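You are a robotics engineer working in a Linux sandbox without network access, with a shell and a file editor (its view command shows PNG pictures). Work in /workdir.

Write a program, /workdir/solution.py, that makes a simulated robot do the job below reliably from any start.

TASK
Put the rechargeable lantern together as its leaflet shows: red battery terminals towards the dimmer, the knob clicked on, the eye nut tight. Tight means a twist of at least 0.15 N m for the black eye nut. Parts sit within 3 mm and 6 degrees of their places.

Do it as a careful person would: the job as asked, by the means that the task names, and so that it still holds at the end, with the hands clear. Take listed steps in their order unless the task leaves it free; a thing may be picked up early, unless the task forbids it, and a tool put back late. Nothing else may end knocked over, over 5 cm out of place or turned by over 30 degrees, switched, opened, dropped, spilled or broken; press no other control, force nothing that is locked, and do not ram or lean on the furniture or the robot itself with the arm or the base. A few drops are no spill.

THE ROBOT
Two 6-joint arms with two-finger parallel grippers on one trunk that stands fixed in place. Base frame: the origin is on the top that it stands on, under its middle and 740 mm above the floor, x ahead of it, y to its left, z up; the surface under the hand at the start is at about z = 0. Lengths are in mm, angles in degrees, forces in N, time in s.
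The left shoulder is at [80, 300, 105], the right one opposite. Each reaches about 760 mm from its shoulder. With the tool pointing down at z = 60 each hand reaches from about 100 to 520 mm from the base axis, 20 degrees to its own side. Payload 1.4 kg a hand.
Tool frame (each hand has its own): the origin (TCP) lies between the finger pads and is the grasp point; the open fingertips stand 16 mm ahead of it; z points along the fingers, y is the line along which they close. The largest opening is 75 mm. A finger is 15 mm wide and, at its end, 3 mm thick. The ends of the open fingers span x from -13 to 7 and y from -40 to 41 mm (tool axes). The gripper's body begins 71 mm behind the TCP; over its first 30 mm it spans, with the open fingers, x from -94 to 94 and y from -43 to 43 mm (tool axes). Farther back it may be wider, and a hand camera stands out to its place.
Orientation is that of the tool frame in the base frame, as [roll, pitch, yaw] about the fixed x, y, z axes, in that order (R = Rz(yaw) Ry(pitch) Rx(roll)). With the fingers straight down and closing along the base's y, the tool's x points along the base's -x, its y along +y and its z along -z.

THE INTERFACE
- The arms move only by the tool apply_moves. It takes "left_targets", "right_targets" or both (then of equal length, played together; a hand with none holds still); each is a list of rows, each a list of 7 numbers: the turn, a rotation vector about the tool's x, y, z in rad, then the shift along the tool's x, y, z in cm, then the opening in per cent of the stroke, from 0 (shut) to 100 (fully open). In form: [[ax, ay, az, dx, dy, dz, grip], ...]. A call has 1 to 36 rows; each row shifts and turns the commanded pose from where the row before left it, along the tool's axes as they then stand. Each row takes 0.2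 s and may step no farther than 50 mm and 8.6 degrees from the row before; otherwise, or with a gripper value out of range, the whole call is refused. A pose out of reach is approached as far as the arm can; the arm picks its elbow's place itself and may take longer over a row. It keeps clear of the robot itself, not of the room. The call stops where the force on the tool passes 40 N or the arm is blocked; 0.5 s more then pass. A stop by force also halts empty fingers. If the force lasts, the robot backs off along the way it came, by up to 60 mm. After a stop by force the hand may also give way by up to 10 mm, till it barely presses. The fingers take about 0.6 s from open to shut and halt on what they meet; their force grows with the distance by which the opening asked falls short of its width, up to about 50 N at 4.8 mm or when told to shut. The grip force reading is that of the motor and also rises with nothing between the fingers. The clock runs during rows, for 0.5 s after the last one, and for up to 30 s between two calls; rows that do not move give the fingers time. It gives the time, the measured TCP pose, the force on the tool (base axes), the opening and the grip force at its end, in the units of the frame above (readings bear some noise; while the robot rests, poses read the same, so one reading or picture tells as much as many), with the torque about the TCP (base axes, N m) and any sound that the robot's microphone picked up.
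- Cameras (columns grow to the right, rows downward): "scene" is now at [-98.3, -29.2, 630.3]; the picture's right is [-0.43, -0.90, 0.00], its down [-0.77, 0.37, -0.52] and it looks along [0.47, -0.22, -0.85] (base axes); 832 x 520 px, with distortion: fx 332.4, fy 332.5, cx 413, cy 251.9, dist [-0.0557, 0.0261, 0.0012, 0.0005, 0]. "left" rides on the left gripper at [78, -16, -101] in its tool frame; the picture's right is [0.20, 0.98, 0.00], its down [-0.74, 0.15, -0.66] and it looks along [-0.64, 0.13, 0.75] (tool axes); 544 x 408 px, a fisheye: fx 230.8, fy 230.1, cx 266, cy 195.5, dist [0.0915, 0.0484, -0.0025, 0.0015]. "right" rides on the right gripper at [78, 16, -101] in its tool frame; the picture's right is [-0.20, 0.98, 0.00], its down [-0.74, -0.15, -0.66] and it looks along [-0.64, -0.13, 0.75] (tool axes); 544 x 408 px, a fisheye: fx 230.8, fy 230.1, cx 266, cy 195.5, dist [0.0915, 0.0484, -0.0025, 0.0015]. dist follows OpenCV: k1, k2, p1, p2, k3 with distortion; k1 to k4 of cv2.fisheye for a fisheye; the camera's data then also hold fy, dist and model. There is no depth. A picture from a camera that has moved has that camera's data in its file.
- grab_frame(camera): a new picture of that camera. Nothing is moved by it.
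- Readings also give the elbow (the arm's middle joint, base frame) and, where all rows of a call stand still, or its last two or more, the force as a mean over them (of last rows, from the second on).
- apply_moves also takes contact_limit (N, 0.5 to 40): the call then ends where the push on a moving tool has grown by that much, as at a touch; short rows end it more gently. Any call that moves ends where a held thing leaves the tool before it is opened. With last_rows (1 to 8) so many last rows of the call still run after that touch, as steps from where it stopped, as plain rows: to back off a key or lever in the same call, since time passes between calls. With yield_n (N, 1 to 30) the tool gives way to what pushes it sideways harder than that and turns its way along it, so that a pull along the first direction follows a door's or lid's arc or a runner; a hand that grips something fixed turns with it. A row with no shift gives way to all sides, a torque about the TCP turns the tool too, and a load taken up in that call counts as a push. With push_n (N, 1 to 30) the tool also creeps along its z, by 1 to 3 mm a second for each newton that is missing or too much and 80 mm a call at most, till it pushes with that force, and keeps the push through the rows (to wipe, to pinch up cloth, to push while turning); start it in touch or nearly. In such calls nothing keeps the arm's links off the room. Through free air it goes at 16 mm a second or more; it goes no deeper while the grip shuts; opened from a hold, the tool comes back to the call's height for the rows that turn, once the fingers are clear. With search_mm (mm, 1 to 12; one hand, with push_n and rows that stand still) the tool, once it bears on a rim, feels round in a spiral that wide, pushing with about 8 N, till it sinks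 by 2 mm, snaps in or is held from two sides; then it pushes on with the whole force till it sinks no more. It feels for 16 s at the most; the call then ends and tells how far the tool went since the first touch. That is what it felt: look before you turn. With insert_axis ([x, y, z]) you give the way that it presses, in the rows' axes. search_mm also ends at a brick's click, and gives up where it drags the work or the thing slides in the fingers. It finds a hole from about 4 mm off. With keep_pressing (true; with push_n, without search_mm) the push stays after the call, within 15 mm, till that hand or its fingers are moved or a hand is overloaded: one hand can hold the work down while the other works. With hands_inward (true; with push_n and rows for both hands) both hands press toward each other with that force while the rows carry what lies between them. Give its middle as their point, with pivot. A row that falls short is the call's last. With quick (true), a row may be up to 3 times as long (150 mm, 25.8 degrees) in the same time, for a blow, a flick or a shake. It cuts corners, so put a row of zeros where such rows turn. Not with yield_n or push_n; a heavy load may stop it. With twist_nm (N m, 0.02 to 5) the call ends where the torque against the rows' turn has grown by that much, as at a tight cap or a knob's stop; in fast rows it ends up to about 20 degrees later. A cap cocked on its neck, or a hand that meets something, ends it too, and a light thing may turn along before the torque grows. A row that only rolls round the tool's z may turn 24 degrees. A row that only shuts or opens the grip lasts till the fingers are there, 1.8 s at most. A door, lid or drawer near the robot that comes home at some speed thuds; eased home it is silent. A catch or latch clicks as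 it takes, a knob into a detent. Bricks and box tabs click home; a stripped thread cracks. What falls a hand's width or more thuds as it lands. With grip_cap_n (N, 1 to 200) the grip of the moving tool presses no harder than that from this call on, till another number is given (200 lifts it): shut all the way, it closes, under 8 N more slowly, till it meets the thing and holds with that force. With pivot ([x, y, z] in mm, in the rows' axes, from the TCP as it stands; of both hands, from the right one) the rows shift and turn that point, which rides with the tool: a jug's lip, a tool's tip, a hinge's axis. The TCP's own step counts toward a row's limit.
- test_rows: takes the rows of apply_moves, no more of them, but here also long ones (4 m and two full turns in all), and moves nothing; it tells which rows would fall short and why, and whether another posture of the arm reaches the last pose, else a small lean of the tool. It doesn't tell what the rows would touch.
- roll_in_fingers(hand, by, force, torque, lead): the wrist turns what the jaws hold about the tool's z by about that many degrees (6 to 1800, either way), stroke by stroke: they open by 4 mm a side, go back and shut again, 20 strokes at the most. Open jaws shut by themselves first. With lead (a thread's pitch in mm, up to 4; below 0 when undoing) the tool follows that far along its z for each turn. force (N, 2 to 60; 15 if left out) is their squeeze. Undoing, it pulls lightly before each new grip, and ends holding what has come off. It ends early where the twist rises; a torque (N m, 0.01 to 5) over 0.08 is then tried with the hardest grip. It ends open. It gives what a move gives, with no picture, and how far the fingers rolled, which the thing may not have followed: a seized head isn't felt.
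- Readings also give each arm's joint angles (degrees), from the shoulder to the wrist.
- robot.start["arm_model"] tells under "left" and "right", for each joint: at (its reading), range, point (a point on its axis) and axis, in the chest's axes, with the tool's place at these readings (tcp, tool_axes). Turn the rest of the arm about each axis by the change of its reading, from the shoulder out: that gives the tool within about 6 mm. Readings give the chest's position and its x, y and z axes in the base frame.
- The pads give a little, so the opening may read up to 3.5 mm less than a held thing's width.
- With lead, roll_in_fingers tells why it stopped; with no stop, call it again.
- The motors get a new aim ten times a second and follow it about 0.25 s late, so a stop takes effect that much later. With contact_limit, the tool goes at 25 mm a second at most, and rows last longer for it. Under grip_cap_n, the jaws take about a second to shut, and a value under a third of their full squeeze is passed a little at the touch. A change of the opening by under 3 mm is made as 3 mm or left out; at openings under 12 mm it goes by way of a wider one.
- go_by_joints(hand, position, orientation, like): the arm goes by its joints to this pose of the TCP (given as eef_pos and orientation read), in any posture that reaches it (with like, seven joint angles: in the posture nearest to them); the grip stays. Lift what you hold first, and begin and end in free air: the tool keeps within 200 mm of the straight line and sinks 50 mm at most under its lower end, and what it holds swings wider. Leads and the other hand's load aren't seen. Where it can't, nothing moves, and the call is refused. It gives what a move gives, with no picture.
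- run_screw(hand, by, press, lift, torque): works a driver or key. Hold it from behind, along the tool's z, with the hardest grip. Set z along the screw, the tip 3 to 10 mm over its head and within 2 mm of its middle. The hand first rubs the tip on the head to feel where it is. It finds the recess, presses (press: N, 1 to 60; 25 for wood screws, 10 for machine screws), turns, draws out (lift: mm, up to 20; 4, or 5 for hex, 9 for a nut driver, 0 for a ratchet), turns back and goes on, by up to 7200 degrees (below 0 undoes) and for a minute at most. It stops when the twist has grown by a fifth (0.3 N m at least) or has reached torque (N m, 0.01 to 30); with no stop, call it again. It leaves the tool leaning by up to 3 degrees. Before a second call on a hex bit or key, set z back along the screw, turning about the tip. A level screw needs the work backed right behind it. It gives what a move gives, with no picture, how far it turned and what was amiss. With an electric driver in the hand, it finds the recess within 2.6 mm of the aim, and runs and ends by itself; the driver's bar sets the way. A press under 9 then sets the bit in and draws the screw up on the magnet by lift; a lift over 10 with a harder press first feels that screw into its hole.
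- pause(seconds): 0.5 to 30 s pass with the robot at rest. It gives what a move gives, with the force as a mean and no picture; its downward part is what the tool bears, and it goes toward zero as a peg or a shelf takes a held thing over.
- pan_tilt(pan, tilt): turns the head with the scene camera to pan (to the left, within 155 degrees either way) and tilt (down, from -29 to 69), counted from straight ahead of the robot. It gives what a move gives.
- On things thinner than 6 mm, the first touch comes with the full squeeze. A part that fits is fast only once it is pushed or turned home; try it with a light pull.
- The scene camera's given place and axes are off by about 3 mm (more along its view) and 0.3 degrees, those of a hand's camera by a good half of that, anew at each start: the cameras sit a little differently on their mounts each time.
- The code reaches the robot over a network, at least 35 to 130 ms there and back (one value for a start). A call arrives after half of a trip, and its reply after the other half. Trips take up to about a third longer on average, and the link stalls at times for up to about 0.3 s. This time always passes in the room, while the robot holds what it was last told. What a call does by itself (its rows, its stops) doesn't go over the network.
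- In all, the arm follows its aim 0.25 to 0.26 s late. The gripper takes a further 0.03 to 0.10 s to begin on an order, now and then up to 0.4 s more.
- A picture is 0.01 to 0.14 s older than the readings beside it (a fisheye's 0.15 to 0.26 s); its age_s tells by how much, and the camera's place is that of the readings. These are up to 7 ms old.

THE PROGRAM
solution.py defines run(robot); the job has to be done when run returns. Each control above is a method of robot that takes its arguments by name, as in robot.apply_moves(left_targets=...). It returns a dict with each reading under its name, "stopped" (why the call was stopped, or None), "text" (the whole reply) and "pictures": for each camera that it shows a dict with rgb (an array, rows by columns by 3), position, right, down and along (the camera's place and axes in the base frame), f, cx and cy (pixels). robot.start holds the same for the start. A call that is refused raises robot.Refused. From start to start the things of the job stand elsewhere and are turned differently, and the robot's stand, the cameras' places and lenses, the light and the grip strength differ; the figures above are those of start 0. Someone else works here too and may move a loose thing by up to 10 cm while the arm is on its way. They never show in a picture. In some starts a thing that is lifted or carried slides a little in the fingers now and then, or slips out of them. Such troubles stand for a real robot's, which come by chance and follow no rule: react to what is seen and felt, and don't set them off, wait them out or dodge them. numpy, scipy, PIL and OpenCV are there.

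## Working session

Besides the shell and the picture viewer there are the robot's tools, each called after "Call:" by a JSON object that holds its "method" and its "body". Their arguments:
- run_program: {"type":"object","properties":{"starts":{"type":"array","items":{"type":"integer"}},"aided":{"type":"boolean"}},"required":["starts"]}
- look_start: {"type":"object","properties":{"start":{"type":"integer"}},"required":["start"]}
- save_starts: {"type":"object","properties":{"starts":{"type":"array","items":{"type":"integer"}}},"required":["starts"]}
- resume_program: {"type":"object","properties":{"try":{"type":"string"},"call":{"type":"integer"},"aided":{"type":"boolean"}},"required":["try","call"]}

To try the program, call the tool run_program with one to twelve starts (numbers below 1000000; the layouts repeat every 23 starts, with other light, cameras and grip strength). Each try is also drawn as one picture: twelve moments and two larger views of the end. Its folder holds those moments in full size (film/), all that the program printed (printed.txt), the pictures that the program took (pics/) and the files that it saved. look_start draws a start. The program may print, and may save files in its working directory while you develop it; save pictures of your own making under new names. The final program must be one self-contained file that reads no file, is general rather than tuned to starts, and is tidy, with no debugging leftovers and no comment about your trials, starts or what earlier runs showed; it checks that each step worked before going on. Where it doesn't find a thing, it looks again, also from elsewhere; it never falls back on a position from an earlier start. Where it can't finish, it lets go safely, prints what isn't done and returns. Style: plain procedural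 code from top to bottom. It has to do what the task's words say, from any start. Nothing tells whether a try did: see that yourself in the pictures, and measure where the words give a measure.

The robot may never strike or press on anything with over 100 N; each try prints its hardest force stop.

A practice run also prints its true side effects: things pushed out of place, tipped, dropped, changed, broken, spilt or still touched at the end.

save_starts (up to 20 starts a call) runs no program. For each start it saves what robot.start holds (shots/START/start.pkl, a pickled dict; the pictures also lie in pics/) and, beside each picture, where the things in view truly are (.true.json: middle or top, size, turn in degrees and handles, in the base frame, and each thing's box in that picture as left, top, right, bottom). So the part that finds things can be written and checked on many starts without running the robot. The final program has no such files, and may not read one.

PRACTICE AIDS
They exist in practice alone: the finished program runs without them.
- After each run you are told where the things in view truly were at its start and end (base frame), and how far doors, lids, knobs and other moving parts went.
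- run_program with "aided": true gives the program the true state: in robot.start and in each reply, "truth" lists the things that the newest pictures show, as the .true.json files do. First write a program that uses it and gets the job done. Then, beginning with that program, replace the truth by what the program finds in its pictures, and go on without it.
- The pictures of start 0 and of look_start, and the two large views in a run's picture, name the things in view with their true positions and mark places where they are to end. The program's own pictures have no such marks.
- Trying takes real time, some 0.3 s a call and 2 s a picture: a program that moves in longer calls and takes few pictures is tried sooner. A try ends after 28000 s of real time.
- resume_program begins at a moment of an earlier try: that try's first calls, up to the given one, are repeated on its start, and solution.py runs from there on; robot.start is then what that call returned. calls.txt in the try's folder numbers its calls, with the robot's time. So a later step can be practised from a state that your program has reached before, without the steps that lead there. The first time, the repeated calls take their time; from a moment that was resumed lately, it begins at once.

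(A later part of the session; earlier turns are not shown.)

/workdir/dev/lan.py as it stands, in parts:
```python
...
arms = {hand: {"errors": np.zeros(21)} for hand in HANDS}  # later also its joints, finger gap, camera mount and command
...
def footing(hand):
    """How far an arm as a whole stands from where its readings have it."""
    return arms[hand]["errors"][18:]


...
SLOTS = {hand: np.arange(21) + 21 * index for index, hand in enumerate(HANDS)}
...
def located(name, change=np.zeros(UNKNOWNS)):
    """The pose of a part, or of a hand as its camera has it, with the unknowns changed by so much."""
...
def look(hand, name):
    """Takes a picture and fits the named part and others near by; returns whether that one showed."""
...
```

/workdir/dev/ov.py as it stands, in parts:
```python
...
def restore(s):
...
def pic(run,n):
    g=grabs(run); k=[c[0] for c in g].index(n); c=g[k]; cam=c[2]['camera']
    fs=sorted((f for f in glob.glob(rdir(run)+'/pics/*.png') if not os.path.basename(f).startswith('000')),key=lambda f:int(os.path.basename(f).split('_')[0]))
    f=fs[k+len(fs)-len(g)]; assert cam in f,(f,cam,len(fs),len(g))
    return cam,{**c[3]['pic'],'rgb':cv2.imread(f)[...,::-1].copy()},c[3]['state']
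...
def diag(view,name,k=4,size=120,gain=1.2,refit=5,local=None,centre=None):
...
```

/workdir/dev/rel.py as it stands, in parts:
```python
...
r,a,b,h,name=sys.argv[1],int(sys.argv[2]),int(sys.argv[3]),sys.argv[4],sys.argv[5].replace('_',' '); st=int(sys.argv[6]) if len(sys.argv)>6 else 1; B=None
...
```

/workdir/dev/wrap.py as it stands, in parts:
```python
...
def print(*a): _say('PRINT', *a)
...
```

```bash
cd /workdir/dev; N=24 ./mis 32
```

```text
== 032_start189 layout 5
[ 157] PRINT Trying again: something is in the right hand's way.
[ 612] PRINT Stopped, as there were too many mishaps. Not done: reflector, column, globe, hood, nut.
== 032_start190 layout 6
[ 100]   !! the right forearm leant on something, up to 4 N
[ 102]   !! the right forearm leant on something, up to 5 N
[ 353] PRINT Trying again: the dimmer does not go into its seat.
[ 441]     !! stopped in row 32 (right hand): the held thing left the tool; the commanded pose is now the measured one
[ 457] PRINT Trying again: the deck cannot be gripped where it has fallen.
[ 482]   !! stopped in row 11 (right hand): the held thing left the tool; the commanded pose is now the measured one
== 032_start191 layout 7
== 032_start192 layout 8
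[  50]   !! stopped in row 10 (right hand): the held thing left the tool; the commanded pose is now the measured one
[ 143]   !! stopped in row 6 (right hand): the held thing left the tool; the commanded pose is now the measured one
[ 213] PRINT Trying again: the second battery does not sit right.
[ 510]   !! stopped in row 11 (right hand): the held thing left the tool; the commanded pose is now the measured one
== 032_start193 layout 9
== 032_start194 layout 10
[ 239]     !! right hand out of reach, approached as far as the arm can: row 1 (row 1: the arm would meet the robot's body; short by 12.0 mm and 2.0 d
[ 241]     !! right hand out of reach, approached as far as the arm can: row 3 (row 3: the arm would meet the robot's body; short by 7.0 mm and 1.0 de
[ 243]     !! right hand out of reach, approached as far as the arm can: row 3 (row 3: the arm would meet the robot's body; short by 26.0 mm and 5.0 d
== 032_start197 layout 13
[ 228] PRINT Trying again: something is in the right hand's way.
[ 267] PRINT Trying again: something is in the right hand's way.
== 032_start198 layout 14
== 032_start201 layout 17
[  72]   !! stopped in row 9 (right hand): the held thing left the tool; the commanded pose is now the measured one
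== 032_start203 layout 19
[  94]   !! stopped in row 7 (left hand): the held thing left the tool; the commanded pose is now the measured one
[ 125]   !! stopped in row 10 (left hand): the held thing left the tool; the commanded pose is now the measured one
[ 399] PRINT Trying again: the first battery does not go into its seat.
== 032_start205 layout 21
[ 175]     !! right hand out of reach, approached as far as the arm can: row 1 (row 1: the arm would meet the robot's body; short by 10.0 mm and 2.0 d
[ 177]     !! right hand out of reach, approached as far as the arm can: row 2 (row 2: the arm would meet the robot's body; short by 6.0 mm and 1.0 de
[ 179]     !! right hand out of reach, approached as far as the arm can: row 2 (row 2: the arm would meet the robot's body; short by 4.0 mm and 1.0 de
[ 181]     !! right hand out of reach, approached as far as the arm can: row 2 (row 2: the arm would meet the robot's body; short by 19.0 mm and 4.0 d
== 032_start206 layout 22
[ 466] PRINT Stopped, as there were too many mishaps. Not done: dimmer, deck, knob, reflector, column, globe, hood, nut.
032_start189 seen 10 worst mm 400.2 deg 1 {'reflector': array([143.4,   0. ]), 'column': array([115.9,   0. ]), 'globe': array([249.1,   0. ]), 'hood': array([249.7,   0. ]), 'nut': array([400.2,   0. ])}
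032_start190 seen 10 worst mm 1.5 deg 1 {}
032_start191 seen 10 worst mm 1.2 deg 2 {}
032_start192 seen 10 worst mm 2.3 deg 1 {}
032_start193 seen 10 worst mm 2.3 deg 2 {}
032_start194 seen 10 worst mm 1.5 deg 1 {}
032_start197 seen 10 worst mm 1.7 deg 2 {}
032_start198 seen 10 worst mm 1.5 deg 3 {}
032_start201 seen 10 worst mm 1.1 deg 2 {}
032_start203 seen 10 worst mm 1.1 deg 2 {}
032_start205 seen 10 worst mm 1.5 deg 1 {}
032_start206 seen 10 worst mm 360.7 deg 177 {'dimmer': array([217.1,  40. ]), 'deck': array([157.6, 177. ]), 'knob': array([131.7,   0. ]), 'reflector': array([336.1,   0. ]), 'column': array([360.7,   0. ]), 'globe': array([253.5,   0. ]), 'hood': array([270.7,   0. ]), 'nut': array([234.3,   0. ])}
```

```bash
cd /workdir/dev; grep -n "plan_part(reflector" ../runs/032_start189/log.txt | head -2; SKIP=XXX W=170 ./lg 32_189 560 620 | grep -v "sight.*False m" | cut -c1-170 | head -50; echo;  SKIP=XXX W=170 ./lg 32_206 425 470 | cut -c1-170 | head -50
```

```text
689:[ 439]  plan_part(reflector,10) t=44
717:[ 450]  plan_part(reflector,10) t=45
[ 560] sight(right,reflector) -> True m0.71 q0.93 s1 <464.8,-67.6,0.0,0>
[ 560] -> True 
[ 561] settle(right,<461.6,-70.3,43.0,-140>,2) err [-1.14 -0.27 1.58] [-0.08 -0.1 -0.02]
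[ 561] look(right,reflector)
[ 562] -> False 
[ 562] -> False 
[ 562] -> False 
[ 562] place_part(reflector)
[ 562] locate(reflector)
[ 562] park(left)
[ 562] examine(right,reflector)
[ 564] travel(right,[30, 28, 80, 47, 90, 0]) miss [-0.02 0.1 -0.09 -0.28 -0.29 -0.39]
[ 564] look(right,reflector)
[ 565] sight(right,reflector) -> True m0.74 q0.92 s0 <464.8,-67.7,0.0,0>
[ 565] sight(right,globe) -> True m0.70 q0.73 s4 <507.3,-218.2,-0.4,1>
[ 565] sight(right,column) -> True m0.91 q0.85 s8 <391.5,-125.7,0.4,1>
[ 565] -> True 
[ 565] -> True errors [ 0.92 0.36 -0.34 -2.61 1.55 -0.78] [ -0. 3. -1.7 -0.1 -0.1 0.2 -11.1 -4. 0. ]
[ 565] plan_part(reflector,10)
[ 565] -> (right,(<-3.1,-2.6,18.0,-140>,(0.6,0,44,None,0)),<360.0,-220.0,0.0,0>) tilt -35/0
[ 565] park(left)
[ 565] pick(right,reflector,(<-3.1,-2.6,18.0,-140>,(0.6,0,44,None,0)))
[ 566] set_gap(right,57.0) gap 56.6 force 0.1
[ 568] travel(right,[28, 24, 92, 30, 83, -10],55) miss [-0.07 -0.28 0.37 -0.11 0.06 0.37]
[ 568] look(right,reflector)
[ 569] sight(right,reflector) -> True m0.79 q0.91 s1 <464.8,-67.6,0.0,0>
[ 569] -> True 
[ 570] settle(right,<461.6,-70.3,43.0,-140>,2) err [ 0.23 -0.6 0.17] [-0.06 0.26 0.09]
[ 570] look(right,reflector)
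[ 571] sight(right,column) -> True m0.72 q0.74 s2 <391.5,-125.7,0.4,1>
[ 571] -> False 
[ 571] -> False 
[ 571] -> False 
[ 571] place_part(reflector)
[ 571] locate(reflector)
[ 571] park(left)
[ 571] examine(right,reflector)
[ 573] travel(right,[30, 28, 80, 47, 90, 0]) miss [-0.02 -0.19 0.86 -1.09 0.16 0.12]
[ 573] look(right,reflector)
[ 574] sight(right,reflector) -> True m0.76 q0.91 s0 <464.8,-67.7,0.0,0>
[ 574] sight(right,globe) -> True m0.68 q0.66 s4 <507.3,-218.3,-0.4,1>
[ 574] sight(right,column) -> True m0.85 q0.76 s8 <391.5,-125.7,0.4,1>
[ 574] -> True 
[ 574] -> True errors [ 0.92 0.36 -0.34 -2.61 1.56 -0.79] [ -0. 3. -1.7 -0.1 -0.1 0.2 -11.1 -3.9 0. ]
[ 574] plan_part(reflector,10)
[ 574] -> (right,(<-3.1,-2.6,18.0,-140>,(0.6,0,44,None,0)),<360.0,-220.0,0.0,0>) tilt -35/0
[ 574] park(left)
[ 574] pick(right,reflector,(<-3.1,-2.6,18.0,-140>,(0.6,0,44,None,0)))
[ 575] set_gap(right,57.0) gap 56.6 force 0.2
[ 577] travel(right,[28, 24, 92, 30, 83, -10],55) miss [ 0.11 0.18 -0.58 0.72 0.11 -0.25]

[ 427] travel(left,[53, 8, 91, 81, 90, 83]) miss [ 0.07 -0.04 0.2 0.02 -0.06 -0.17]
[ 427] look(left,dimmer)
[ 428] sight(left,dimmer) -> False m0.13 <189.6,34.6,-0.0,-12>
[ 428] sight(left,dimmer){'far': True} -> True m0.56 q0.63 s1 <161.6,21.2,-0.1,-1>
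[ 428] sight(left,deck) -> True m0.99 q0.93 s78 q0.95 s1 q0.96 s1 <312.3,15.5,0.2,36>
[ 428] sight(left,base) -> True m0.75 q0.91 s2 <364.7,-132.3,0.0,-141>
[ 428] refine(left,first battery) -> True q0.90 s0 d[-0.01 0. 0. 0.01 0.02 -0. ] [25.88 2.97 3.37] tilt [1.82 0.5 ]
[ 428] refine(left,second battery) -> True q0.60 s0 d[-0.04 0.02 -0.02 0.01 0.04 0.02] [-26.28 2.94 3.77] tilt [0.32 0.16]
[ 428] -> True 
[ 428] -> True errors [ 2.03 0.43 -0.21 -1.02 -0.12 0.71] [ 0.1 -0.1 -1.6 0.1 -0.1 0.1 -5.5 9.9 0. ]
[ 428] plan_part(dimmer,24)
[ 428] -> (right,(<-0.0,-5.7,33.6,-90>,(17,0,30,(90,270),0)),None) tilt -45/0
[ 428] park(left)
[ 431] travel(left,[-100, 10, 70, 80, 90, 0]) miss [-0.18 0.31 -0.55 0.4 -0.34 -0.26]
[ 431] pick(right,dimmer,(<-0.0,-5.7,33.6,-90>,(17,0,30,(90,270),0)))
[ 432] set_gap(right,43.0) gap 43.2 force 0.0
[ 435] travel(right,[69, -18, 137, 18, 76, -14],55) miss [ 0.4 0.89 -0.2 -0.91 0.14 0.36]
[ 435] look(right,dimmer)
[ 436] sight(right,dimmer) -> False m0.27 <161.6,21.5,-0.1,-1>
[ 436] sight(right,dimmer){'far': True} -> True m0.83 q0.71 s4 <188.7,30.4,-0.0,180>
[ 436] sight(right,deck) -> True m0.84 q0.90 s94 q0.90 s2 <341.1,21.3,0.3,44>
[ 436] -> True 
[ 436] -> False 
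[ 436] -> False 
[ 436] place_part(dimmer)
[ 436] locate(dimmer)
[ 436] park(right)
[ 439] travel(right,[-100, 10, 70, 80, 90, 0]) miss [-1.08 -1.97 0.14 0.36 -0.06 -0.72]
[ 439] examine(left,dimmer)
[ 442] travel(left,[54, 9, 90, 81, 90, 84]) miss [ 0.32 -0.39 -0.03 -0.02 0.01 0.59]
[ 442] look(left,dimmer)
[ 443] sight(left,dimmer) -> False m0.13 <189.0,30.3,-0.0,180>
[ 443] sight(left,dimmer){'far': True} -> True m0.57 q0.62 s1 <161.8,21.5,-0.0,179>
[ 443] sight(left,deck) -> True m0.99 q0.96 s70 q0.96 s1 q0.96 s1 <312.8,15.5,0.3,36>
[ 443] sight(left,base) -> True m0.75 q0.92 s2 <364.7,-132.3,0.0,-141>
[ 443] refine(left,first battery) -> True q0.90 s0 d[-0.01 -0. 0. 0.01 0.01 -0.01] [25.87 2.96 3.37] tilt [1.83 0.49]
[ 443] refine(left,second battery) -> True q0.62 s0 d[-0.02 0.01 -0. -0. 0.01 0. ] [-26.3 2.95 3.76] tilt [0.33 0.15]
[ 443] -> True 
[ 443] -> True errors [ 2.04 0.43 -0.21 -1.02 -0.12 0.7 ] [ 0.1 -0.1 -1.6 0.1 -0.1 0.1 -5.5 10. 0. ]
[ 443] plan_part(dimmer,24)
[ 443] -> (right,(<0.0,5.7,33.6,90>,(17,0,30,(90,270),0)),None) tilt -45/0
[ 443] park(left)
[ 446] travel(left,[-100, 10, 70, 80, 90, 0]) miss [-0.4 0.1 0.47 -0.4 0.31 -0.58]
[ 446] pick(right,dimmer,(<0.0,5.7,33.6,90>,(17,0,30,(90,270),0)))
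[ 447] set_gap(right,43.0) gap 43.2 force 0.1
[ 450] travel(right,[69, -18, 136, 18, 76, -14],55) miss [ 1.68 1.03 -0.14 -0.26 -0.02 0.87]
[ 450] look(right,dimmer)
[ 451] sight(right,dimmer) -> False m0.31 q0.26 s36 q0.32 s3 <161.6,21.9,-0.0,179>
[ 451] sight(right,dimmer){'far': True} -> True m0.83 q0.68 s4 <187.6,30.9,-0.0,180>
[ 451] sight(right,deck) -> True m0.91 q0.91 s86 q0.91 s1 <340.2,23.1,0.4,40>
```

```bash
cd /workdir/dev; cat lg; SKIP=XXX W=170 ./lg 32_206 0 135 | grep -E "sight|examine|errors|put_down|mount|TRUTH" | grep -v "False m0.[0-2]" | cut -c1-150 | head -120
```

```text
#!/bin/bash
# lg run_start [from to] : log without the routine lines
d=$(ls -d /workdir/runs/$(printf %03d $((10#${1%%_*})))_* | head -1); [[ $1 == *_* ]] && d=/workdir/runs/$(printf %03d $((10#${1%%_*})))_start${1#*_}
awk -v a=${2:-0} -v b=${3:-99999} '{n=substr($0,2,4)+0} n>=a && n<=b' $d/log.txt | grep -v -E "${SKIP:-glide|sink|park\(|-> True $|look\(|travel\(.*miss|sight\(.*-> True|set_gap.*force 0|^  File|^ |locate\(|back_off|examine\(|place_part\(|approach_seat\(|seat\(}" | sed 's/-> None//; s/  */ /g; s/ t=[0-9]*$//' | cut -c1-${W:-170}
[ 18] examine(right,base)
[ 21] sight(right,base) -> True m0.68 q0.78 s2 q0.78 s2 <385.0,-119.6,0.0,-139>
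[ 21] sight(right,first battery) -> True m0.60 q0.56 s4 <232.6,-199.2,-0.0,121>
[ 21] sight(right,second battery) -> True m0.69 q0.89 s41 q0.89 s40 q0.92 s3 <242.9,-66.5,-0.0,3>
[ 21] sight(right,globe) -> True m0.69 q0.70 s3 <517.8,-335.1,0.0,0>
[ 21] sight(right,nut) -> True m0.69 q0.83 s0 <333.2,-294.4,-0.0,-0>
[ 21] sight(right,knob) -> True m0.88 q0.87 s1 <263.3,-172.8,-0.0,0>
[ 24] sight(right,base) -> True m0.81 q0.87 s8 <386.8,-122.4,0.0,-140>
[ 24] sight(right,deck) -> True m0.98 q0.93 s1 q0.94 s1 <328.4,21.3,0.0,39>
[ 27] sight(right,base) -> True m0.93 q0.95 s10 <387.2,-123.5,0.0,-140>
[ 27] sight(right,hood) -> True m0.97 q0.90 s2 <227.5,-307.4,0.0,0>
[ 27] sight(right,first battery) -> True m0.66 q0.81 s77 q0.84 s3 <223.7,-203.4,-0.0,121>
[ 27] sight(right,second battery) -> True m0.76 q0.92 s8 <245.9,-69.6,-0.0,3>
[ 27] sight(right,nut) -> True m0.73 q0.82 s13 <336.6,-295.5,0.0,-0>
[ 30] sight(right,base) -> True m0.72 q0.91 s13 <388.4,-125.3,-0.0,-142>
[ 30] sight(right,first battery) -> True m0.74 q0.85 s7 <222.9,-200.2,-0.0,119>
[ 30] sight(right,second battery) -> True m0.74 q0.93 s2 <248.2,-67.3,0.0,2>
[ 30] sight(right,knob) -> True m0.83 q0.89 s1 <267.0,-173.3,-0.0,0>
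[ 33] sight(right,base) -> True m0.62 q0.70 s5 <388.8,-126.2,-0.0,-142>
[ 33] sight(right,deck) -> True m0.76 q0.93 s3 <336.8,20.9,0.0,37>
[ 33] sight(right,second battery) -> True m0.80 q0.95 s4 <248.4,-67.3,0.0,2>
[ 33] -> True errors [-2. 0.46 0.58 3.67 1.05 0.71] [-0.1 -0.3 1.2 -0.1 0.1 -0.1 16.7 9.6 0. ]
[ 33] TRUTH [('tern base', [381.0, -125.0, 79.0], -141.0, 0, [0.0, 159.0])]
[ 33] examine(right,first battery)
[ 36] sight(right,first battery) -> True m0.81 q0.79 s3 <222.5,-200.2,-0.0,119>
[ 36] sight(right,deck) -> True m0.97 q0.95 s4 <337.1,21.0,0.0,37>
[ 36] sight(right,base) -> True m0.43 q0.88 s4 <389.3,-126.4,-0.0,-143>
[ 36] sight(right,hood) -> True m0.99 q0.92 s22 <224.1,-304.1,0.1,-0>
[ 36] sight(right,second battery) -> True m0.80 q0.86 s1 <249.5,-67.7,0.0,1>
[ 36] sight(right,knob) -> True m0.95 q0.88 s0 <267.4,-173.9,-0.0,0>
[ 36] -> True errors [-2.03 0.31 0.79 3.48 1.18 0.94] [-0.1 -0.2 1.2 0. 0. -0.1 17. 9.3 0. ]
[ 40] sight(right,first battery) -> True m0.72 q0.85 s1 <222.6,-200.6,-0.1,118>
[ 40] sight(right,base) -> True m0.79 q0.89 s4 <389.3,-127.1,-0.0,-143>
[ 40] sight(right,hood) -> True m0.98 q0.86 s7 <224.1,-304.7,0.1,-0>
[ 40] sight(right,knob) -> True m0.96 q0.90 s0 <267.2,-174.1,-0.0,-0>
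[ 42] sight(right,first battery) -> True m0.79 q0.90 s4 <222.1,-200.8,-0.1,118>
[ 42] sight(right,base) -> True m0.51 q0.91 s3 <388.9,-127.3,-0.0,-143>
[ 42] sight(right,hood) -> True m0.88 q0.79 s3 <224.1,-305.1,0.1,-0>
[ 42] sight(right,knob) -> True m0.97 q0.88 s1 <267.1,-174.2,-0.0,-0>
[ 48] put_down(right,first battery,<160.0,20.0,0.0,-130>)
[ 59] examine(right,first battery)
[ 62] sight(right,first battery) -> True m0.83 q0.89 s22 <160.2,18.3,0.0,-130>
[ 62] sight(right,base) -> True m0.83 q0.91 s13 <389.0,-126.1,-0.0,-143>
[ 62] sight(right,second battery) -> True m0.82 q0.84 s5 <249.8,-66.4,0.0,1>
[ 62] sight(right,dimmer) -> True m0.79 q0.82 s2 <273.1,141.7,0.0,92>
[ 62] sight(right,knob) -> True m0.95 q0.89 s0 <267.3,-172.4,-0.0,-0>
[ 62] -> True errors [-2.15 0.51 0.7 3.5 1.34 1.05] [-0. -0.2 1.4 0. 0. -0. 15.9 11.2 0. ]
[ 66] sight(right,first battery) -> True m0.74 q0.68 s21 <160.6,17.5,0.0,-130>
[ 66] sight(right,deck) -> True m0.73 q0.92 s8 <338.7,20.7,0.0,36>
[ 66] sight(right,base) -> True m0.53 q0.86 s2 <389.6,-126.6,-0.1,-143>
[ 66] sight(right,second battery) -> True m0.68 q0.95 s1 <250.0,-66.7,0.0,1>
[ 66] sight(right,dimmer) -> True m0.73 q0.68 s2 <273.3,141.1,-0.0,91>
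[ 70] sight(right,first battery) -> True m0.83 q0.75 s4 <160.6,17.7,0.1,-130>
[ 70] sight(right,deck) -> True m0.65 q0.86 s1 <339.0,20.9,-0.0,36>
[ 70] sight(right,base) -> True m0.57 q0.81 s1 <389.7,-126.7,-0.1,-143>
[ 70] sight(right,second battery) -> True m0.62 q0.86 s3 <250.1,-66.7,0.0,1>
[ 70] sight(right,dimmer) -> True m0.62 q0.66 s0 <273.3,141.0,-0.0,91>
[ 75] mount(right,first battery)
[ 79] sight(right,base) -> True m0.76 q0.91 s7 <389.9,-126.6,-0.1,-143>
[ 79] sight(right,deck) -> True m0.94 q0.97 s3 <339.3,21.0,-0.0,36>
[ 118] sight(right,base) -> True m0.72 q0.92 s7 <390.8,-127.1,-0.1,-141>
[ 118] sight(right,deck) -> True m0.97 q0.94 s3 <339.2,20.9,-0.0,36>
[ 118] sight(right,second battery) -> True m0.81 q0.97 s4 <250.1,-66.7,0.0,2>
[ 118] sight(right,globe) -> True m0.93 q0.81 s4 <517.8,-342.0,-0.0,0>
[ 118] TRUTH [('tern base', [381.0, -125.0, 79.0], -139.0, 0, [0.0, 159.0]), ('e battery', [363.0, -145.0, 22.0], -138.0, 2, [4.0, 39.0]), ('e battery
[ 118] examine(right,second battery)
[ 121] sight(right,second battery) -> True m0.82 q0.97 s4 <250.2,-66.7,0.0,1>
[ 121] sight(right,base) -> True m0.73 q0.86 s3 <389.7,-127.5,-0.1,-141>
[ 121] sight(right,dimmer) -> True m0.72 q0.73 s4 <273.1,140.4,-0.0,91>
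[ 121] -> True errors [-2.22 0.65 0.66 3.72 1.37 0.95] [ 0.1 -0.1 1.7 0. -0. -0.1 16.4 11.5 0. ]
[ 125] sight(right,second battery) -> True m0.83 q0.95 s4 <250.3,-66.8,0.0,1>
[ 125] sight(right,base) -> True m0.90 q0.85 s5 <389.7,-127.5,-0.0,-141>
[ 130] sight(right,second battery) -> True m0.86 q0.89 s6 <250.3,-66.7,0.0,1>
[ 130] sight(right,base) -> True m0.57 q0.85 s4 <389.7,-127.4,-0.0,-141>
```

```bash
cd /workdir/dev; cat > e2.py <<'E'
from ov import *
run='32_206'; h='right'
_,p,s=pic(run,21); restore(s)
for n in things: print(n,located(n)[:2,3],end='; ')
acc=L.accept; fit0=L.fit; cur=[None]
def f(v,n,*a): cur[0]=n; return fit0(v,n,*a)
def a(v,r):
    acc(v,r); print('   ',cur[0],f"q{r['quality']:.2f} s{r['surprise']:.0f}",arms[h]['errors'][:6],np.sqrt(np.diag(covariance)[SLOTS[h][:6]]),footing(h)[:2])
L.accept=a; L.fit=f
for n in (21,24,27,30,33,36):
    _,p,s=pic(run,n); L.picture=lambda c:{**p,'joints':s['arms'][h]['joints']}; arms[h]['gap']=s['arms'][h]['gap']
    print(n); look(h,'base')
E
python3 e2.py; cat cal.py
```

```text
column [ 528.2  -455.53]; nut [ 332.82 -295.89]; first battery [ 214.6  -201.43]; dimmer [254.   131.16]; second battery [236.44 -70.49]; deck [328.27  14.88]; knob [ 263.45 -177.9 ]; base [ 381.51 -124.91]; hood [ 222.68 -304.69]; globe [ 532.4  -343.39]; reflector [ 585.57 -497.95]; 21
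    base q0.78 s2 [ 0.03  0.24  0.3  -0.72  1.98 -0.78] [0.78 0.59 0.73 1.02 0.38 2.38] [-2.01  6.03]
    first battery q0.56 s4 [ 0.04  0.18  0.22 -0.55  2.06 -0.31] [0.77 0.59 0.73 0.95 0.37 2.22] [-1.76  5.87]
    second battery q0.92 s3 [-0.05  0.13  0.27  2.89  1.03  1.6 ] [1.08 0.86 1.06 1.33 0.62 2.95] [12.92  1.64]
    globe q0.70 s3 [-0.17  0.22  0.4   3.31  1.23  1.99] [1.07 0.82 1.01 1.08 0.4  2.36] [15.38  2.32]
    nut q0.83 s0 [-0.16  0.21  0.4   3.32  1.23  1.94] [1.07 0.82 1.01 1.   0.4  2.17] [15.42  2.26]
    knob q0.87 s1 [-0.15  0.19  0.41  3.54  1.24  1.51] [1.04 0.82 1.01 0.96 0.39 2.07] [16.35  2.29]
24
    base q0.87 s8 [-0.44  1.16 -0.39  3.97  1.26 -0.28] [0.86 0.68 0.86 0.45 0.29 0.84] [14.27  5.08]
    deck q0.94 s1 [-0.47  1.25 -0.48  3.96  1.32 -0.32] [0.79 0.65 0.84 0.42 0.28 0.78] [13.82  5.19]
27
    base q0.95 s10 [-0.55  0.2   1.12  3.46  1.32 -0.07] [0.76 0.43 0.53 0.29 0.21 0.5 ] [18.78  5.32]
    hood q0.90 s2 [-0.63  0.21  1.13  3.39  1.34  0.06] [0.72 0.42 0.51 0.27 0.2  0.47] [18.3  5.7]
    first battery q0.84 s3 [-0.68  0.24  1.06  3.49  1.29 -0.09] [0.71 0.42 0.51 0.27 0.2  0.46] [18.42  5.93]
    second battery q0.92 s8 [-1.2   0.03  1.32  3.32  1.27  0.03] [0.68 0.39 0.48 0.26 0.2  0.45] [18.54  8.05]
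    nut q0.82 s13 [-1.83  0.66  0.48  3.51  1.14  0.1 ] [0.64 0.34 0.42 0.25 0.19 0.42] [15.42  9.72]
30
    base q0.91 s13 [-1.97  0.53  0.46  3.66  0.97  0.26] [0.63 0.3  0.39 0.23 0.17 0.34] [16.17  9.64]
    first battery q0.84 s6 [-2.    0.49  0.46  3.68  1.06  0.58] [0.63 0.3  0.39 0.22 0.17 0.31] [16.25  9.77]
    second battery q0.93 s2 [-2.    0.49  0.43  3.7   1.09  0.61] [0.63 0.29 0.38 0.22 0.16 0.3 ] [16.27  9.82]
    knob q0.87 s1 [-1.99  0.5   0.42  3.71  1.09  0.61] [0.62 0.29 0.38 0.22 0.16 0.3 ] [16.21  9.72]
33
    base q0.67 s5 [-1.98  0.52  0.5   3.7   1.06  0.76] [0.62 0.26 0.32 0.21 0.16 0.28] [16.46  9.51]
    deck q0.94 s2 [-1.98  0.48  0.55  3.68  1.07  0.69] [0.62 0.25 0.31 0.21 0.16 0.27] [16.59  9.65]
    second battery q0.95 s4 [-1.97  0.47  0.57  3.67  1.04  0.69] [0.62 0.24 0.3  0.2  0.16 0.26] [16.64  9.47]
36
    base q0.88 s3 [-1.95  0.43  0.56  3.66  1.12  0.76] [0.61 0.24 0.29 0.2  0.15 0.25] [16.54  9.6 ]
    deck q0.95 s6 [-2.09  0.49  0.55  3.64  1.2   0.81] [0.61 0.24 0.29 0.19 0.14 0.25] [16.57 10.31]
    hood q0.92 s12 [-2.12  0.32  0.76  3.45  1.18  0.89] [0.59 0.23 0.28 0.18 0.14 0.25] [16.78 10.11]
    first battery q0.79 s11 [-2.01  0.3   0.8   3.46  1.17  0.92] [0.59 0.23 0.27 0.18 0.14 0.25] [17.04  9.18]
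    second battery q0.87 s1 [-2.01  0.3   0.79  3.47  1.17  0.92] [0.59 0.23 0.27 0.18 0.14 0.25] [17.01  9.16]
    knob q0.88 s0 [-1.97  0.31  0.78  3.47  1.17  0.91] [0.58 0.22 0.27 0.18 0.14 0.25] [16.91  8.99]
from ov import *
import ov
# replay the first looks of each run with the present code
for d in sorted(glob.glob('/workdir/runs/02[345]_*')):
    if not os.path.exists(d+'/dev.pkl.gz'): continue
    D=load(d); G=[c for c in grabs(d) if c[2]['camera']!='scene'][:6]
    if not G: continue
    h=G[0][2]['camera']; restore(G[0][3]['state']); tr={}
    for hh in HANDS:
        sl=SLOTS[hh][:6]; covariance[sl]=covariance[:,sl]=0; doubt_offsets(hh); doubt(hh,np.r_[np.zeros(18),2,2,0])
    for c in G:
        if c[2]['camera']!=h: break
        cam,p,s=pic(d,c[0]); p['joints']=s['arms'][h]['joints']; arms[h]['gap']=s['arms'][h]['gap']
        v=hand_view(h,p); sight(v,'base') or sight(v,'base',far=True); look_round(v,'base')
    for n,k,kw,c in D['calls'][:G[-1][0]]:
        for t in c.get('truth') or []: tr[TRUE.get(t['name'])]=t['centre']
    print(d[-3:],h[0],'old',D['end']['arms'][h]['errors'][:6].round(1),'new',arms[h]['errors'][:6].round(1),arms[h]['errors'][18:20].round(),'base err',(located('base')[:2,3]-tr['base'][:2]).round(),sum(bool(t['seen by']) for t in things.values()),'other',D['end']['arms'][other_hand(h)]['errors'][:6].round(1))
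    ov._c.clear()
```

```bash
cd /workdir/dev && ls && wc -l src/* && cat src/85_handle*
```

```text
bl.py
bl2.py
bt.py
build.py
c1.py
c2.py
c3.py
c4.py
cal.py
chk.py
cm.py
cm2.py
e.py
e1.py
e2.py
e3.py
e4.py
e5.py
ed.py
el.py
el2.py
el3.py
exp.py
exp_collect.py
exp_drop.py
fg.py
fin.py
fz.py
hv.py
jl.py
kin.py
lan.py
lg
lu.py
mis
mont.py
mv.py
ov.py
pe.py
ph.py
pk.py
q1.py
rel.py
rod.py
sc.py
sc2.py
sc3.py
sm
src
src_022
src_024
src_025
src_026
src_031
src_032
t1.py
t2.py
t3.py
t4.py
t5.py
t6.py
t7.py
t8.py
tb.py
tr.py
util.py
v0.py
wb.py
wrap.py
x0.py
   135 src/10_geometry.py
   176 src/20_shapes.py
   216 src/30_pictures.py
   315 src/40_estimate.py
   115 src/50_room.py
   129 src/52_fallen.py
   175 src/55_survey.py
   330 src/60_plan.py
   203 src/70_motion.py
   145 src/80_look.py
   349 src/85_handle.py
   164 src/90_run.py
  2452 total
# ---------------------------------------------------------------- picking and placing

GRIP_FORCE, FULL_GRIP = 35, 200
# Where a part may meet a rim: the height above its seat, and how widely it then feels by shifting and by turning.
RIMS = {"battery": [(10, .5, .55)], "dimmer": [(10, .5, 1)], "deck": [(113, .6, 0), (13, .1, 2)], "knob": [(9, .55, 0)],
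        "reflector": [(14, .55, 0)], "column": [(99.5, .55, 0)], "globe": [(10, .55, 0)],
        "hood": [(32, .55, 0), (5, .4, 0)], "nut": [(6, .55, 0)]}
PUSH = {"battery": 21, "dimmer": 13, "knob": 21}  # N that press a part home while it is held
NUDGE = [1, 1, 0, 0, 0, 1.5]  # how far work on the lantern may shift and turn it
THREAD_PITCH, THREAD_USED = 1., 5.
TIGHT = .22  # N m beyond the twist of the running nut


def close_on(hand, name, width):
    set_gap(hand, 0, grip_cap_n=FULL_GRIP if KIND[name] == "battery" else GRIP_FORCE)
    arms[hand]["hold"] = arms[hand]["gap"]
    if abs(arms[hand]["gap"] + 1 - width) > 4:
        raise Trouble(f"the fingers did not close on the {name}")


def lost_hold(hand):
    return arms[hand]["gap"] < .6 * arms[hand]["hold"]


def pick(hand, name, grip):
    """Picks a part up; returns False, with nothing done, if it is no longer where the grip was planned for."""
    (tool, (_, _, width, yaws, _)), planned, clear = grip, located(name), way_out(name)
    near = nearness(hand, arm_joints(hand, planned @ tool), wide_gap(width), obstacles(name, *parts_on(name)))
    set_gap(hand, wide_gap(width) + np.clip(2 * near - 1, -8, 0))
    travel(hand, arm_joints(hand, raised(planned @ tool, clear)), clear)
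    for height in (25, 0):
        shown = look(hand, name) or name in fallen
        moved_by = untwist(inv(planned) @ located(name))
        if not shown or norm(moved_by[:3]) > 12 or norm(moved_by[3:]) > 12:
            return False
        settle(hand, raised(located(name) @ tool, height), 2 if height else 1.1)
    refine(hand_view(hand, picture(hand)), name, 6)
    close_on(hand, name, width)
    # The fingers centre what they close on and square it with their faces.
    astray = untwist(shift(*-PAD) @ held_pose(hand, name) @ tool @ shift(*PAD))
    held = shift(*PAD) @ twist(astray * [1, 0, 1, 0, 1, yaws is None]) @ shift(*-PAD) @ inv(tool)
    assume(name, hand, inv(located(hand)) @ true_tool(hand) @ held, [.9, .9, .7, .6, .6, .8])
    lift(hand, clear)
    check_hold(hand, name)
    return True


def check_hold(hand, name):
    """Measures how a part lies in the fingers, where it may have slid or turned; returns the picture's view."""
    if lost_hold(hand):
        raise Trouble(f"the {name} slipped out of the fingers")
    view = hand_view(hand, picture(hand))
    doubt(name, [.2, .2, .3, .3, .3, .3])
    before, pose, pad = covariance.copy(), located(name), true_tool(hand) @ shift(*PAD)
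    slides = [pad @ shift(x, 0, z) @ turn(Y, lean) @ inv(pad) @ pose
              for x, z, lean in grid([0, -4, 4], [0, 5, -3], [0, -5, 5]) if not x * lean]
    spins = [pose @ turn(Z, degrees) for degrees in (-12, -6, 6, 12) if KIND[name] in ("dimmer", "deck")]
    swings = [pad @ shift(z=z) @ turn(Y, lean) @ inv(pad) @ pose for z, lean in grid([0, 8], range(-40, 41, 10))]
    best, chosen = .4, (before, None)
    for guesses, slide, lean, cost in (([pose], 0, 0, 0), (slides + spins, 4, 3, .15), (swings, 6, 20, .3)):
        if best < .9 - cost:
            steps = twist(1e-3 * np.diag([.75 * slide, slide / 40, slide, slide / 8, lean, slide / 8]))
            play_room = untwist(inv(pose) @ pad @ steps @ inv(pad) @ pose) / 1e-3
            covariance[np.ix_(SLOTS[name], SLOTS[name])] += play_room.T @ play_room + np.diag([0, 0, 0, 0, 0, slide ** 2])
            for guess in guesses:
                result = fit(view, name, inv(view["pose"]) @ guess, 6 if slide else 4)
                if merit(result) - cost > best:
                    best, chosen = merit(result) - cost, (covariance.copy(), result)
    covariance[:] = chosen[0]
    if chosen[1]:
        accept(view, chosen[1])
    return view


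def shown_share(hand, tool, points):
    """How many of these points the hand's camera would see past the fingers and their load."""
    camera = tool @ inv(true_tool(hand)) @ located(hand) @ arms[hand]["mount"]
    shapes = [posed(inv(camera) @ tool, hand_shape(arms[hand]["gap"]))]
    shapes += [posed(inv(camera) @ tool @ held_pose(hand, name), PLAIN[KIND[name]]) for name in parts_on(hand)]
    local = moved(inv(camera), points)
    directions = local / norm(local, axis=1, keepdims=True)
    return np.mean((cast(join(*shapes)[0], directions)[0] < 0) & (directions[:, Z] > .6) & (abs(directions[:, Y]) < .62))


def seat_tool(hand, name, degrees):
    """The tool's pose that puts a held part in its seat, turned by so much."""
    place = located("base") @ SEAT[name]
    if name == "knob":
        place = located("deck") @ inv(SEAT["deck"]) @ SEAT[name]
    if name == "deck":
        place = place @ turn(Z, np.degrees(things["dimmer"]["pose"][X, 3] / -SEAT["dimmer"][Y, 3]))
    return place @ turn(Z, degrees) @ inv(held_pose(hand, name))


def lookout(hand, name, above, tried):
    """A posture near a pose of the tool, if it can be with the load over the rod's top, from which the base shows."""
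    rim = moved(turn(Z, np.arange(0, 360, 20)), np.array([[RADIUS["base"], 0, 22.]]))[:, 0]
    marks = moved(located("base"), np.r_[rim, grid([0], [0], range(70, 160, 15))])
    higher = max(0, ROD_TOP + 5 - SEAT[name][Z, 3] - LEAD_IN[name])
    steps = grid([0, -50, 50, -100, 100], [0, -50, 50, -100, 100], np.unique([0, higher]))
    tools = shift(*steps.T) @ above
    joints = arm_joints(hand, tools)
    near = clearance(hand, joints, arms[hand]["gap"], obstacles(), load_balls(name, held_pose(hand, name)))[0]
    rating = np.array([min(shown_share(hand, tool, marks), .75) for tool in tools]) - norm(steps - [0, 0, higher], axis=1) / 1000
    for earlier in tried:
        rating -= .4 * ramp(abs(joints - earlier).max(1), 15, 0)
    rating[1:] -= 9 * ((joint_room(joints - offsets(hand)) < 2) | (near < min(8, near[0])))[1:]
    return joints[rating.argmax()]


def approach_seat(hand, name):
    """Carries a part to above its seat, looking at the base on the way; returns the turn that suits the arm best."""
    tried = []
    for _ in range(4):
        base, turns = located("base"), np.array(SYMMETRY[KIND[name]])
        ratings = rate_seating(hand, name, base, turn(Z, turns) @ inv(held_pose(hand, name)), arms[hand]["gap"], 2.5)
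        if not np.isfinite(ratings.max()):
            raise Trouble(f"the {name} cannot be seated as it is held")
        degrees = turns[ratings.argmax()] + NUT_STROKE / 2 * (name == "nut")
        tried.append(lookout(hand, name, shift(z=LEAD_IN[name]) @ seat_tool(hand, name, degrees), tried))
        travel(hand, tried[-1])
        check_hold(hand, name)
        if look(hand, "base") and things["base"]["turn known"] and norm(untwist(inv(base) @ located("base"))) < 10:
            above = shift(z=LEAD_IN[name]) @ seat_tool(hand, name, degrees)
            travel(hand, arm_joints(hand, above), LEAD_IN[name] - LET_GO[name])
            return degrees
    raise Trouble("the base does not show")


def height_over(hand, tool):
    return true_tool(hand)[Z, 3] - tool[Z, 3]


def sink(hand, tool, height, step=8, slack=2.4):
    """Lowers the hand to a height over a pose in short steps; returns whether nothing held it up."""
    aim = height_over(hand, tool)
    while aim > height:
        aim = max(height, aim - step)
        glide(hand, shift(z=aim) @ tool, 4, free=False)
        if height_over(hand, tool) > aim + slack:
            return False
    return True


def feel_in(hand, name, tool, rim, sideways, swing):
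    """Taps on a rim, ever wider round, until the part goes past it; returns the pose that it went in on, or None."""
    for _ in range(12):
        if sink(hand, tool, rim + 4, slack=5):
            break
    centre, touches, level, drift = held_pose(hand, name), [], rim, np.zeros(2)
    for tap in range(25):
        step = tap ** .5 * np.array([sideways * np.cos(2.4 * tap), sideways * np.sin(2.4 * tap), 0, 0, 0, swing * np.sin(1.9 * tap)])
        wanted = tool @ centre @ twist(step) @ inv(centre)
        trial = shift(*-drift) @ wanted
        if len(reachable(hand, arm_joints(hand, shift(z=[level + 4, level - 10]) @ trial))) < 2:
            continue
        if tap:
            glide(hand, shift(z=level + 4) @ trial, 6, free=False)
        glide(hand, shift(z=level - 6) @ trial, 4, free=False)
        if height_over(hand, tool) < level - 1.5:
            glide(hand, shift(z=level - 10) @ trial, 4, free=False)
            if height_over(hand, tool) < max(rim, level - 1) - min(5, rim / 2):
                return trial
        touches.append(height_over(hand, tool))
        level = np.median(touches)
        if tap > 3 and level > rim + 4.5:
            break
        drift = (drift + .35 * ((true_tool(hand) - wanted) @ centre)[:2, 3]).clip(-2, 2)
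    return None


def rub(hand, radius):
    """Circles with a light push, so that a part that hangs on an edge drops in."""
    angle = np.linspace(0, 4 * np.pi, 25)
    out = radius * np.sin(angle / 4)
    press_along(hand, arm_joints(hand, shift(out * np.cos(angle), out * np.sin(angle)) @ true_tool(hand)), 4)


def clicked():
    return "snap" in link["heard"]


def press_home(hand, most):
    """Presses down ever harder, up to so many newtons or until something clicks."""
    start = true_tool(hand)
    for newtons in range(5, most + 1, 4):
        if not clicked():
            press_along(hand, arm_joints(hand, shift(z=[min(0, height_over(hand, start))] * 2) @ start), newtons)
    relax(hand)


def line_up(hand, name, degrees):
    """Holds a part just over the first rim on its way; returns the tool's pose at the seat."""
    foot, rim = held_pose(hand, name)[:3, 3], RIMS[KIND[name]][0][0]
    settle(hand, shift(z=rim + 6) @ seat_tool(hand, name, degrees), 2, foot)
    refine(check_hold(hand, name), "base")
    tool = seat_tool(hand, name, degrees)
    settle(hand, shift(z=rim + 4) @ tool, .8, foot)
    return tool


def push_in(hand, name, tool):
    """Takes a part past its rims and presses it home; returns whether it got past them."""
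    link["heard"] = ""
    for rim in RIMS[KIND[name]]:
        tool = feel_in(hand, name, tool, *rim)
        if tool is None:
            return False
    if LET_GO[name]:
        for more in (0, 2, 4, 6):
            if height_over(hand, tool) < LET_GO[name] - 1:
                glide(hand, shift(z=LET_GO[name] + more) @ tool, free=False)
        return True
    for _ in range(12):
        if sink(hand, tool, -2.5, slack=4) or height_over(hand, tool) < 5:
            break
        rub(hand, 1.5)
    if KIND[name] in PUSH:
        press_home(hand, PUSH[KIND[name]])
    elif height_over(hand, tool) > 1.5:
        rub(hand, 1.5)
    relax(hand)
    return True


def seat(hand, name):
    """Lowers a held part into its seat; returns the pose that it has there on the base."""
    degrees = approach_seat(hand, name)
    if name == "nut":
        sink(hand, line_up(hand, name, degrees), 3, 2.5)
        rub(hand, 2.5)
        turn_nut(hand, inv(held_pose(hand, name)), [])
        return shift(z=THREAD_USED) @ SEAT[name]
    for _ in range(3):
        if push_in(hand, name, line_up(hand, name, degrees)):
            refine(check_hold(hand, name), "base")
            error = untwist(inv(located("base") @ SEAT[name] @ turn(Z, degrees)) @ located(name))
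            if clicked() or error[Z] < LET_GO[name] + 4 + RADIUS[name] / 20 and norm(error[3:5]) < 12:
                return SEAT[name] @ turn(Z, degrees)
        lift(hand, max(0, RIMS[KIND[name]][0][0] + 6 + SEAT[name][Z, 3] - located(name)[Z, 3]), free=False)
        doubt("base", NUDGE)
    arms[hand]["barred"].append(true_joints(hand))
    raise Trouble(f"the {name} does not go into its seat")


def press_knob():
    """Presses on the knob's top with the shut fingertips."""
    poses, _, rating = grips_of("knob")
    knob = shift(z=HEIGHT["knob"] - GRIPS["knob"][0][0]) @ located("knob")
    ratings = {hand: rating - abs(TILTS)[:, None] + rate_path(hand, knob @ poses, (0, 15, 30), 0, obstacles("knob")) for hand in HANDS}
    hand, tool = handiest("knob", ratings)
    tips = moved(tool, np.array([(PAD[X], 0, 16)]))[0]
    tool = located("knob") @ shift(-tips[X], -tips[Y], HEIGHT["knob"] - GRIPS["knob"][0][0]) @ tool
    set_gap(hand, 0, grip_cap_n=GRIP_FORCE)
    travel(hand, arm_joints(hand, shift(z=30) @ tool), 30)
    settle(hand, shift(z=10) @ tool, 1)
    sink(hand, tool, -1, 3)
    press_home(hand, 33)
    lift(hand, 30)
    if not clicked():
        print("The knob was pressed home, but no click was heard.")


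def handiest(name, ratings):
    """Gets the hand ready that is rated best for a part on the lantern; returns it and its tool's pose."""
    hand = max(HANDS, key=lambda hand: ratings[hand].max() - 12 * (not arms[hand]["calibrated"]))
    rating, (tool, _) = best_grip(name, ratings[hand])
    if not np.isfinite(rating):
        raise Trouble(f"no hand can reach the {name}")
    park(other_hand(hand))
    examine(hand, "base")
    return hand, tool


def turn_nut(hand, grip, strokes, push=9):
    """One stroke clockwise, pressing so that the lantern stays; returns its twists and their rise over a free stroke's."""
    start, twists = true_tool(hand), []
    centre = shift(*(start @ inv(grip))[:3, 3])
    running = np.median(strokes[:10], 0) if len(strokes) > 2 else np.full(NUT_STROKE // 15, .15)
    for first in range(0, NUT_STROKE, 15):
        press_along(hand, arm_joints(hand, centre @ turn(Z, -np.linspace(first, first + 15, 4)) @ inv(centre) @ start), push)
        twists.append(link["reply"][hand + "_torque"][Z])
        rise = np.array(twists) - running[:len(twists)]
        if rise[-1] > TIGHT or rise[-2:].sum() > TIGHT * 1.2:
            break
    return twists, rise[-1]


def tighten():
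    """Screws the nut down until a fresh grip meets the full twist at once."""
    poses, (width,), rating = grips_of("nut")
    hand, grip = handiest("nut", {hand: rating + rate_seating(hand, "nut", located("base"), poses, width, 1) for hand in HANDS})
    grip = turn(Z, heading(located("base")) + NUT_STROKE / 2) @ shift(z=2) @ grip
    set_gap(hand, width + 10)
    travel(hand, arm_joints(hand, shift(*located("nut")[:3, 3] + [0, 0, LEAD_IN["nut"]]) @ grip), LEAD_IN["nut"])
    strokes, force, push = [], GRIP_FORCE, 9
    for _ in range(36):
        refine(hand_view(hand, picture(hand)), "base")
        settle(hand, shift(*located("nut")[:3, 3]) @ grip, 1)
        set_gap(hand, 0, grip_cap_n=force)
        if abs(arms[hand]["gap"] + 1 - width) > 4:
            raise Trouble("the fingers did not close on the nut")
        twists, rise = turn_nut(hand, grip, strokes, push)
        if len(twists) == NUT_STROKE // 15:
            strokes.append(twists)
        elif rise < TIGHT:
            force, push = FULL_GRIP, min(push + 4, 21)
        relax(hand)
        set_gap(hand, width + 10)
        height = max(0, things["nut"]["pose"][Z, 3] - SEAT["nut"][Z, 3] - THREAD_PITCH * len(twists) * 15 / 360) * (len(twists) > 1)
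        assume("nut", "base", shift(z=height) @ SEAT["nut"], [.2, .2, .3, .2, .2, .1])
        if len(twists) == 1:
            return lift(hand, 35)
        doubt("base", NUDGE)
        back = turn(Z, heading(true_tool(hand) @ inv(grip)) * (1 - eased(16)))
        follow(hand, arm_joints(hand, shift(*located("nut")[:3, 3]) @ back @ grip))
    raise Trouble("the nut does not come tight")


def let_go(hand):
    """Opens the fingers a little, but does not leave them wedged against what is round them."""
    relax(hand)
    gap = arms[hand]["gap"] + 6.5
    set_gap(hand, gap)
    if arms[hand]["gap"] < min(gap, 75) - 2.5:
        set_gap(hand, arms[hand]["gap"] - .5)


def put_down(hand, name, goal):
    travel(hand, arm_joints(hand, shift(z=55) @ goal @ inv(held_pose(hand, name))), 55)
    check_hold(hand, name)
    tool = goal @ inv(held_pose(hand, name))
    settle(hand, shift(z=6) @ tool, 1.5)
    sink(hand, tool, -2)
    let_go(hand)
    assume_on_table(name, goal, 2, 2)
    if goal[Z, Z] < .999:
        fallen.add(name)
    lift(hand, 55)


def back_off(hand):
    """Lifts the hand until it and its load are clear of all things, or as clear as they get."""
    load = [load_balls(name, held_pose(hand, name)) for name in parts_on(hand)]
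    path = reachable(hand, arm_joints(hand, shift(z=np.arange(0, 165, 5.)) @ true_tool(hand)))
    if len(path):
        space = np.minimum(*clearance(hand, path, arms[hand]["gap"], obstacles(), *load))
        with contextlib.suppress(Trouble):
            lift(hand, 5 * space.clip(max=12).argmax())
```

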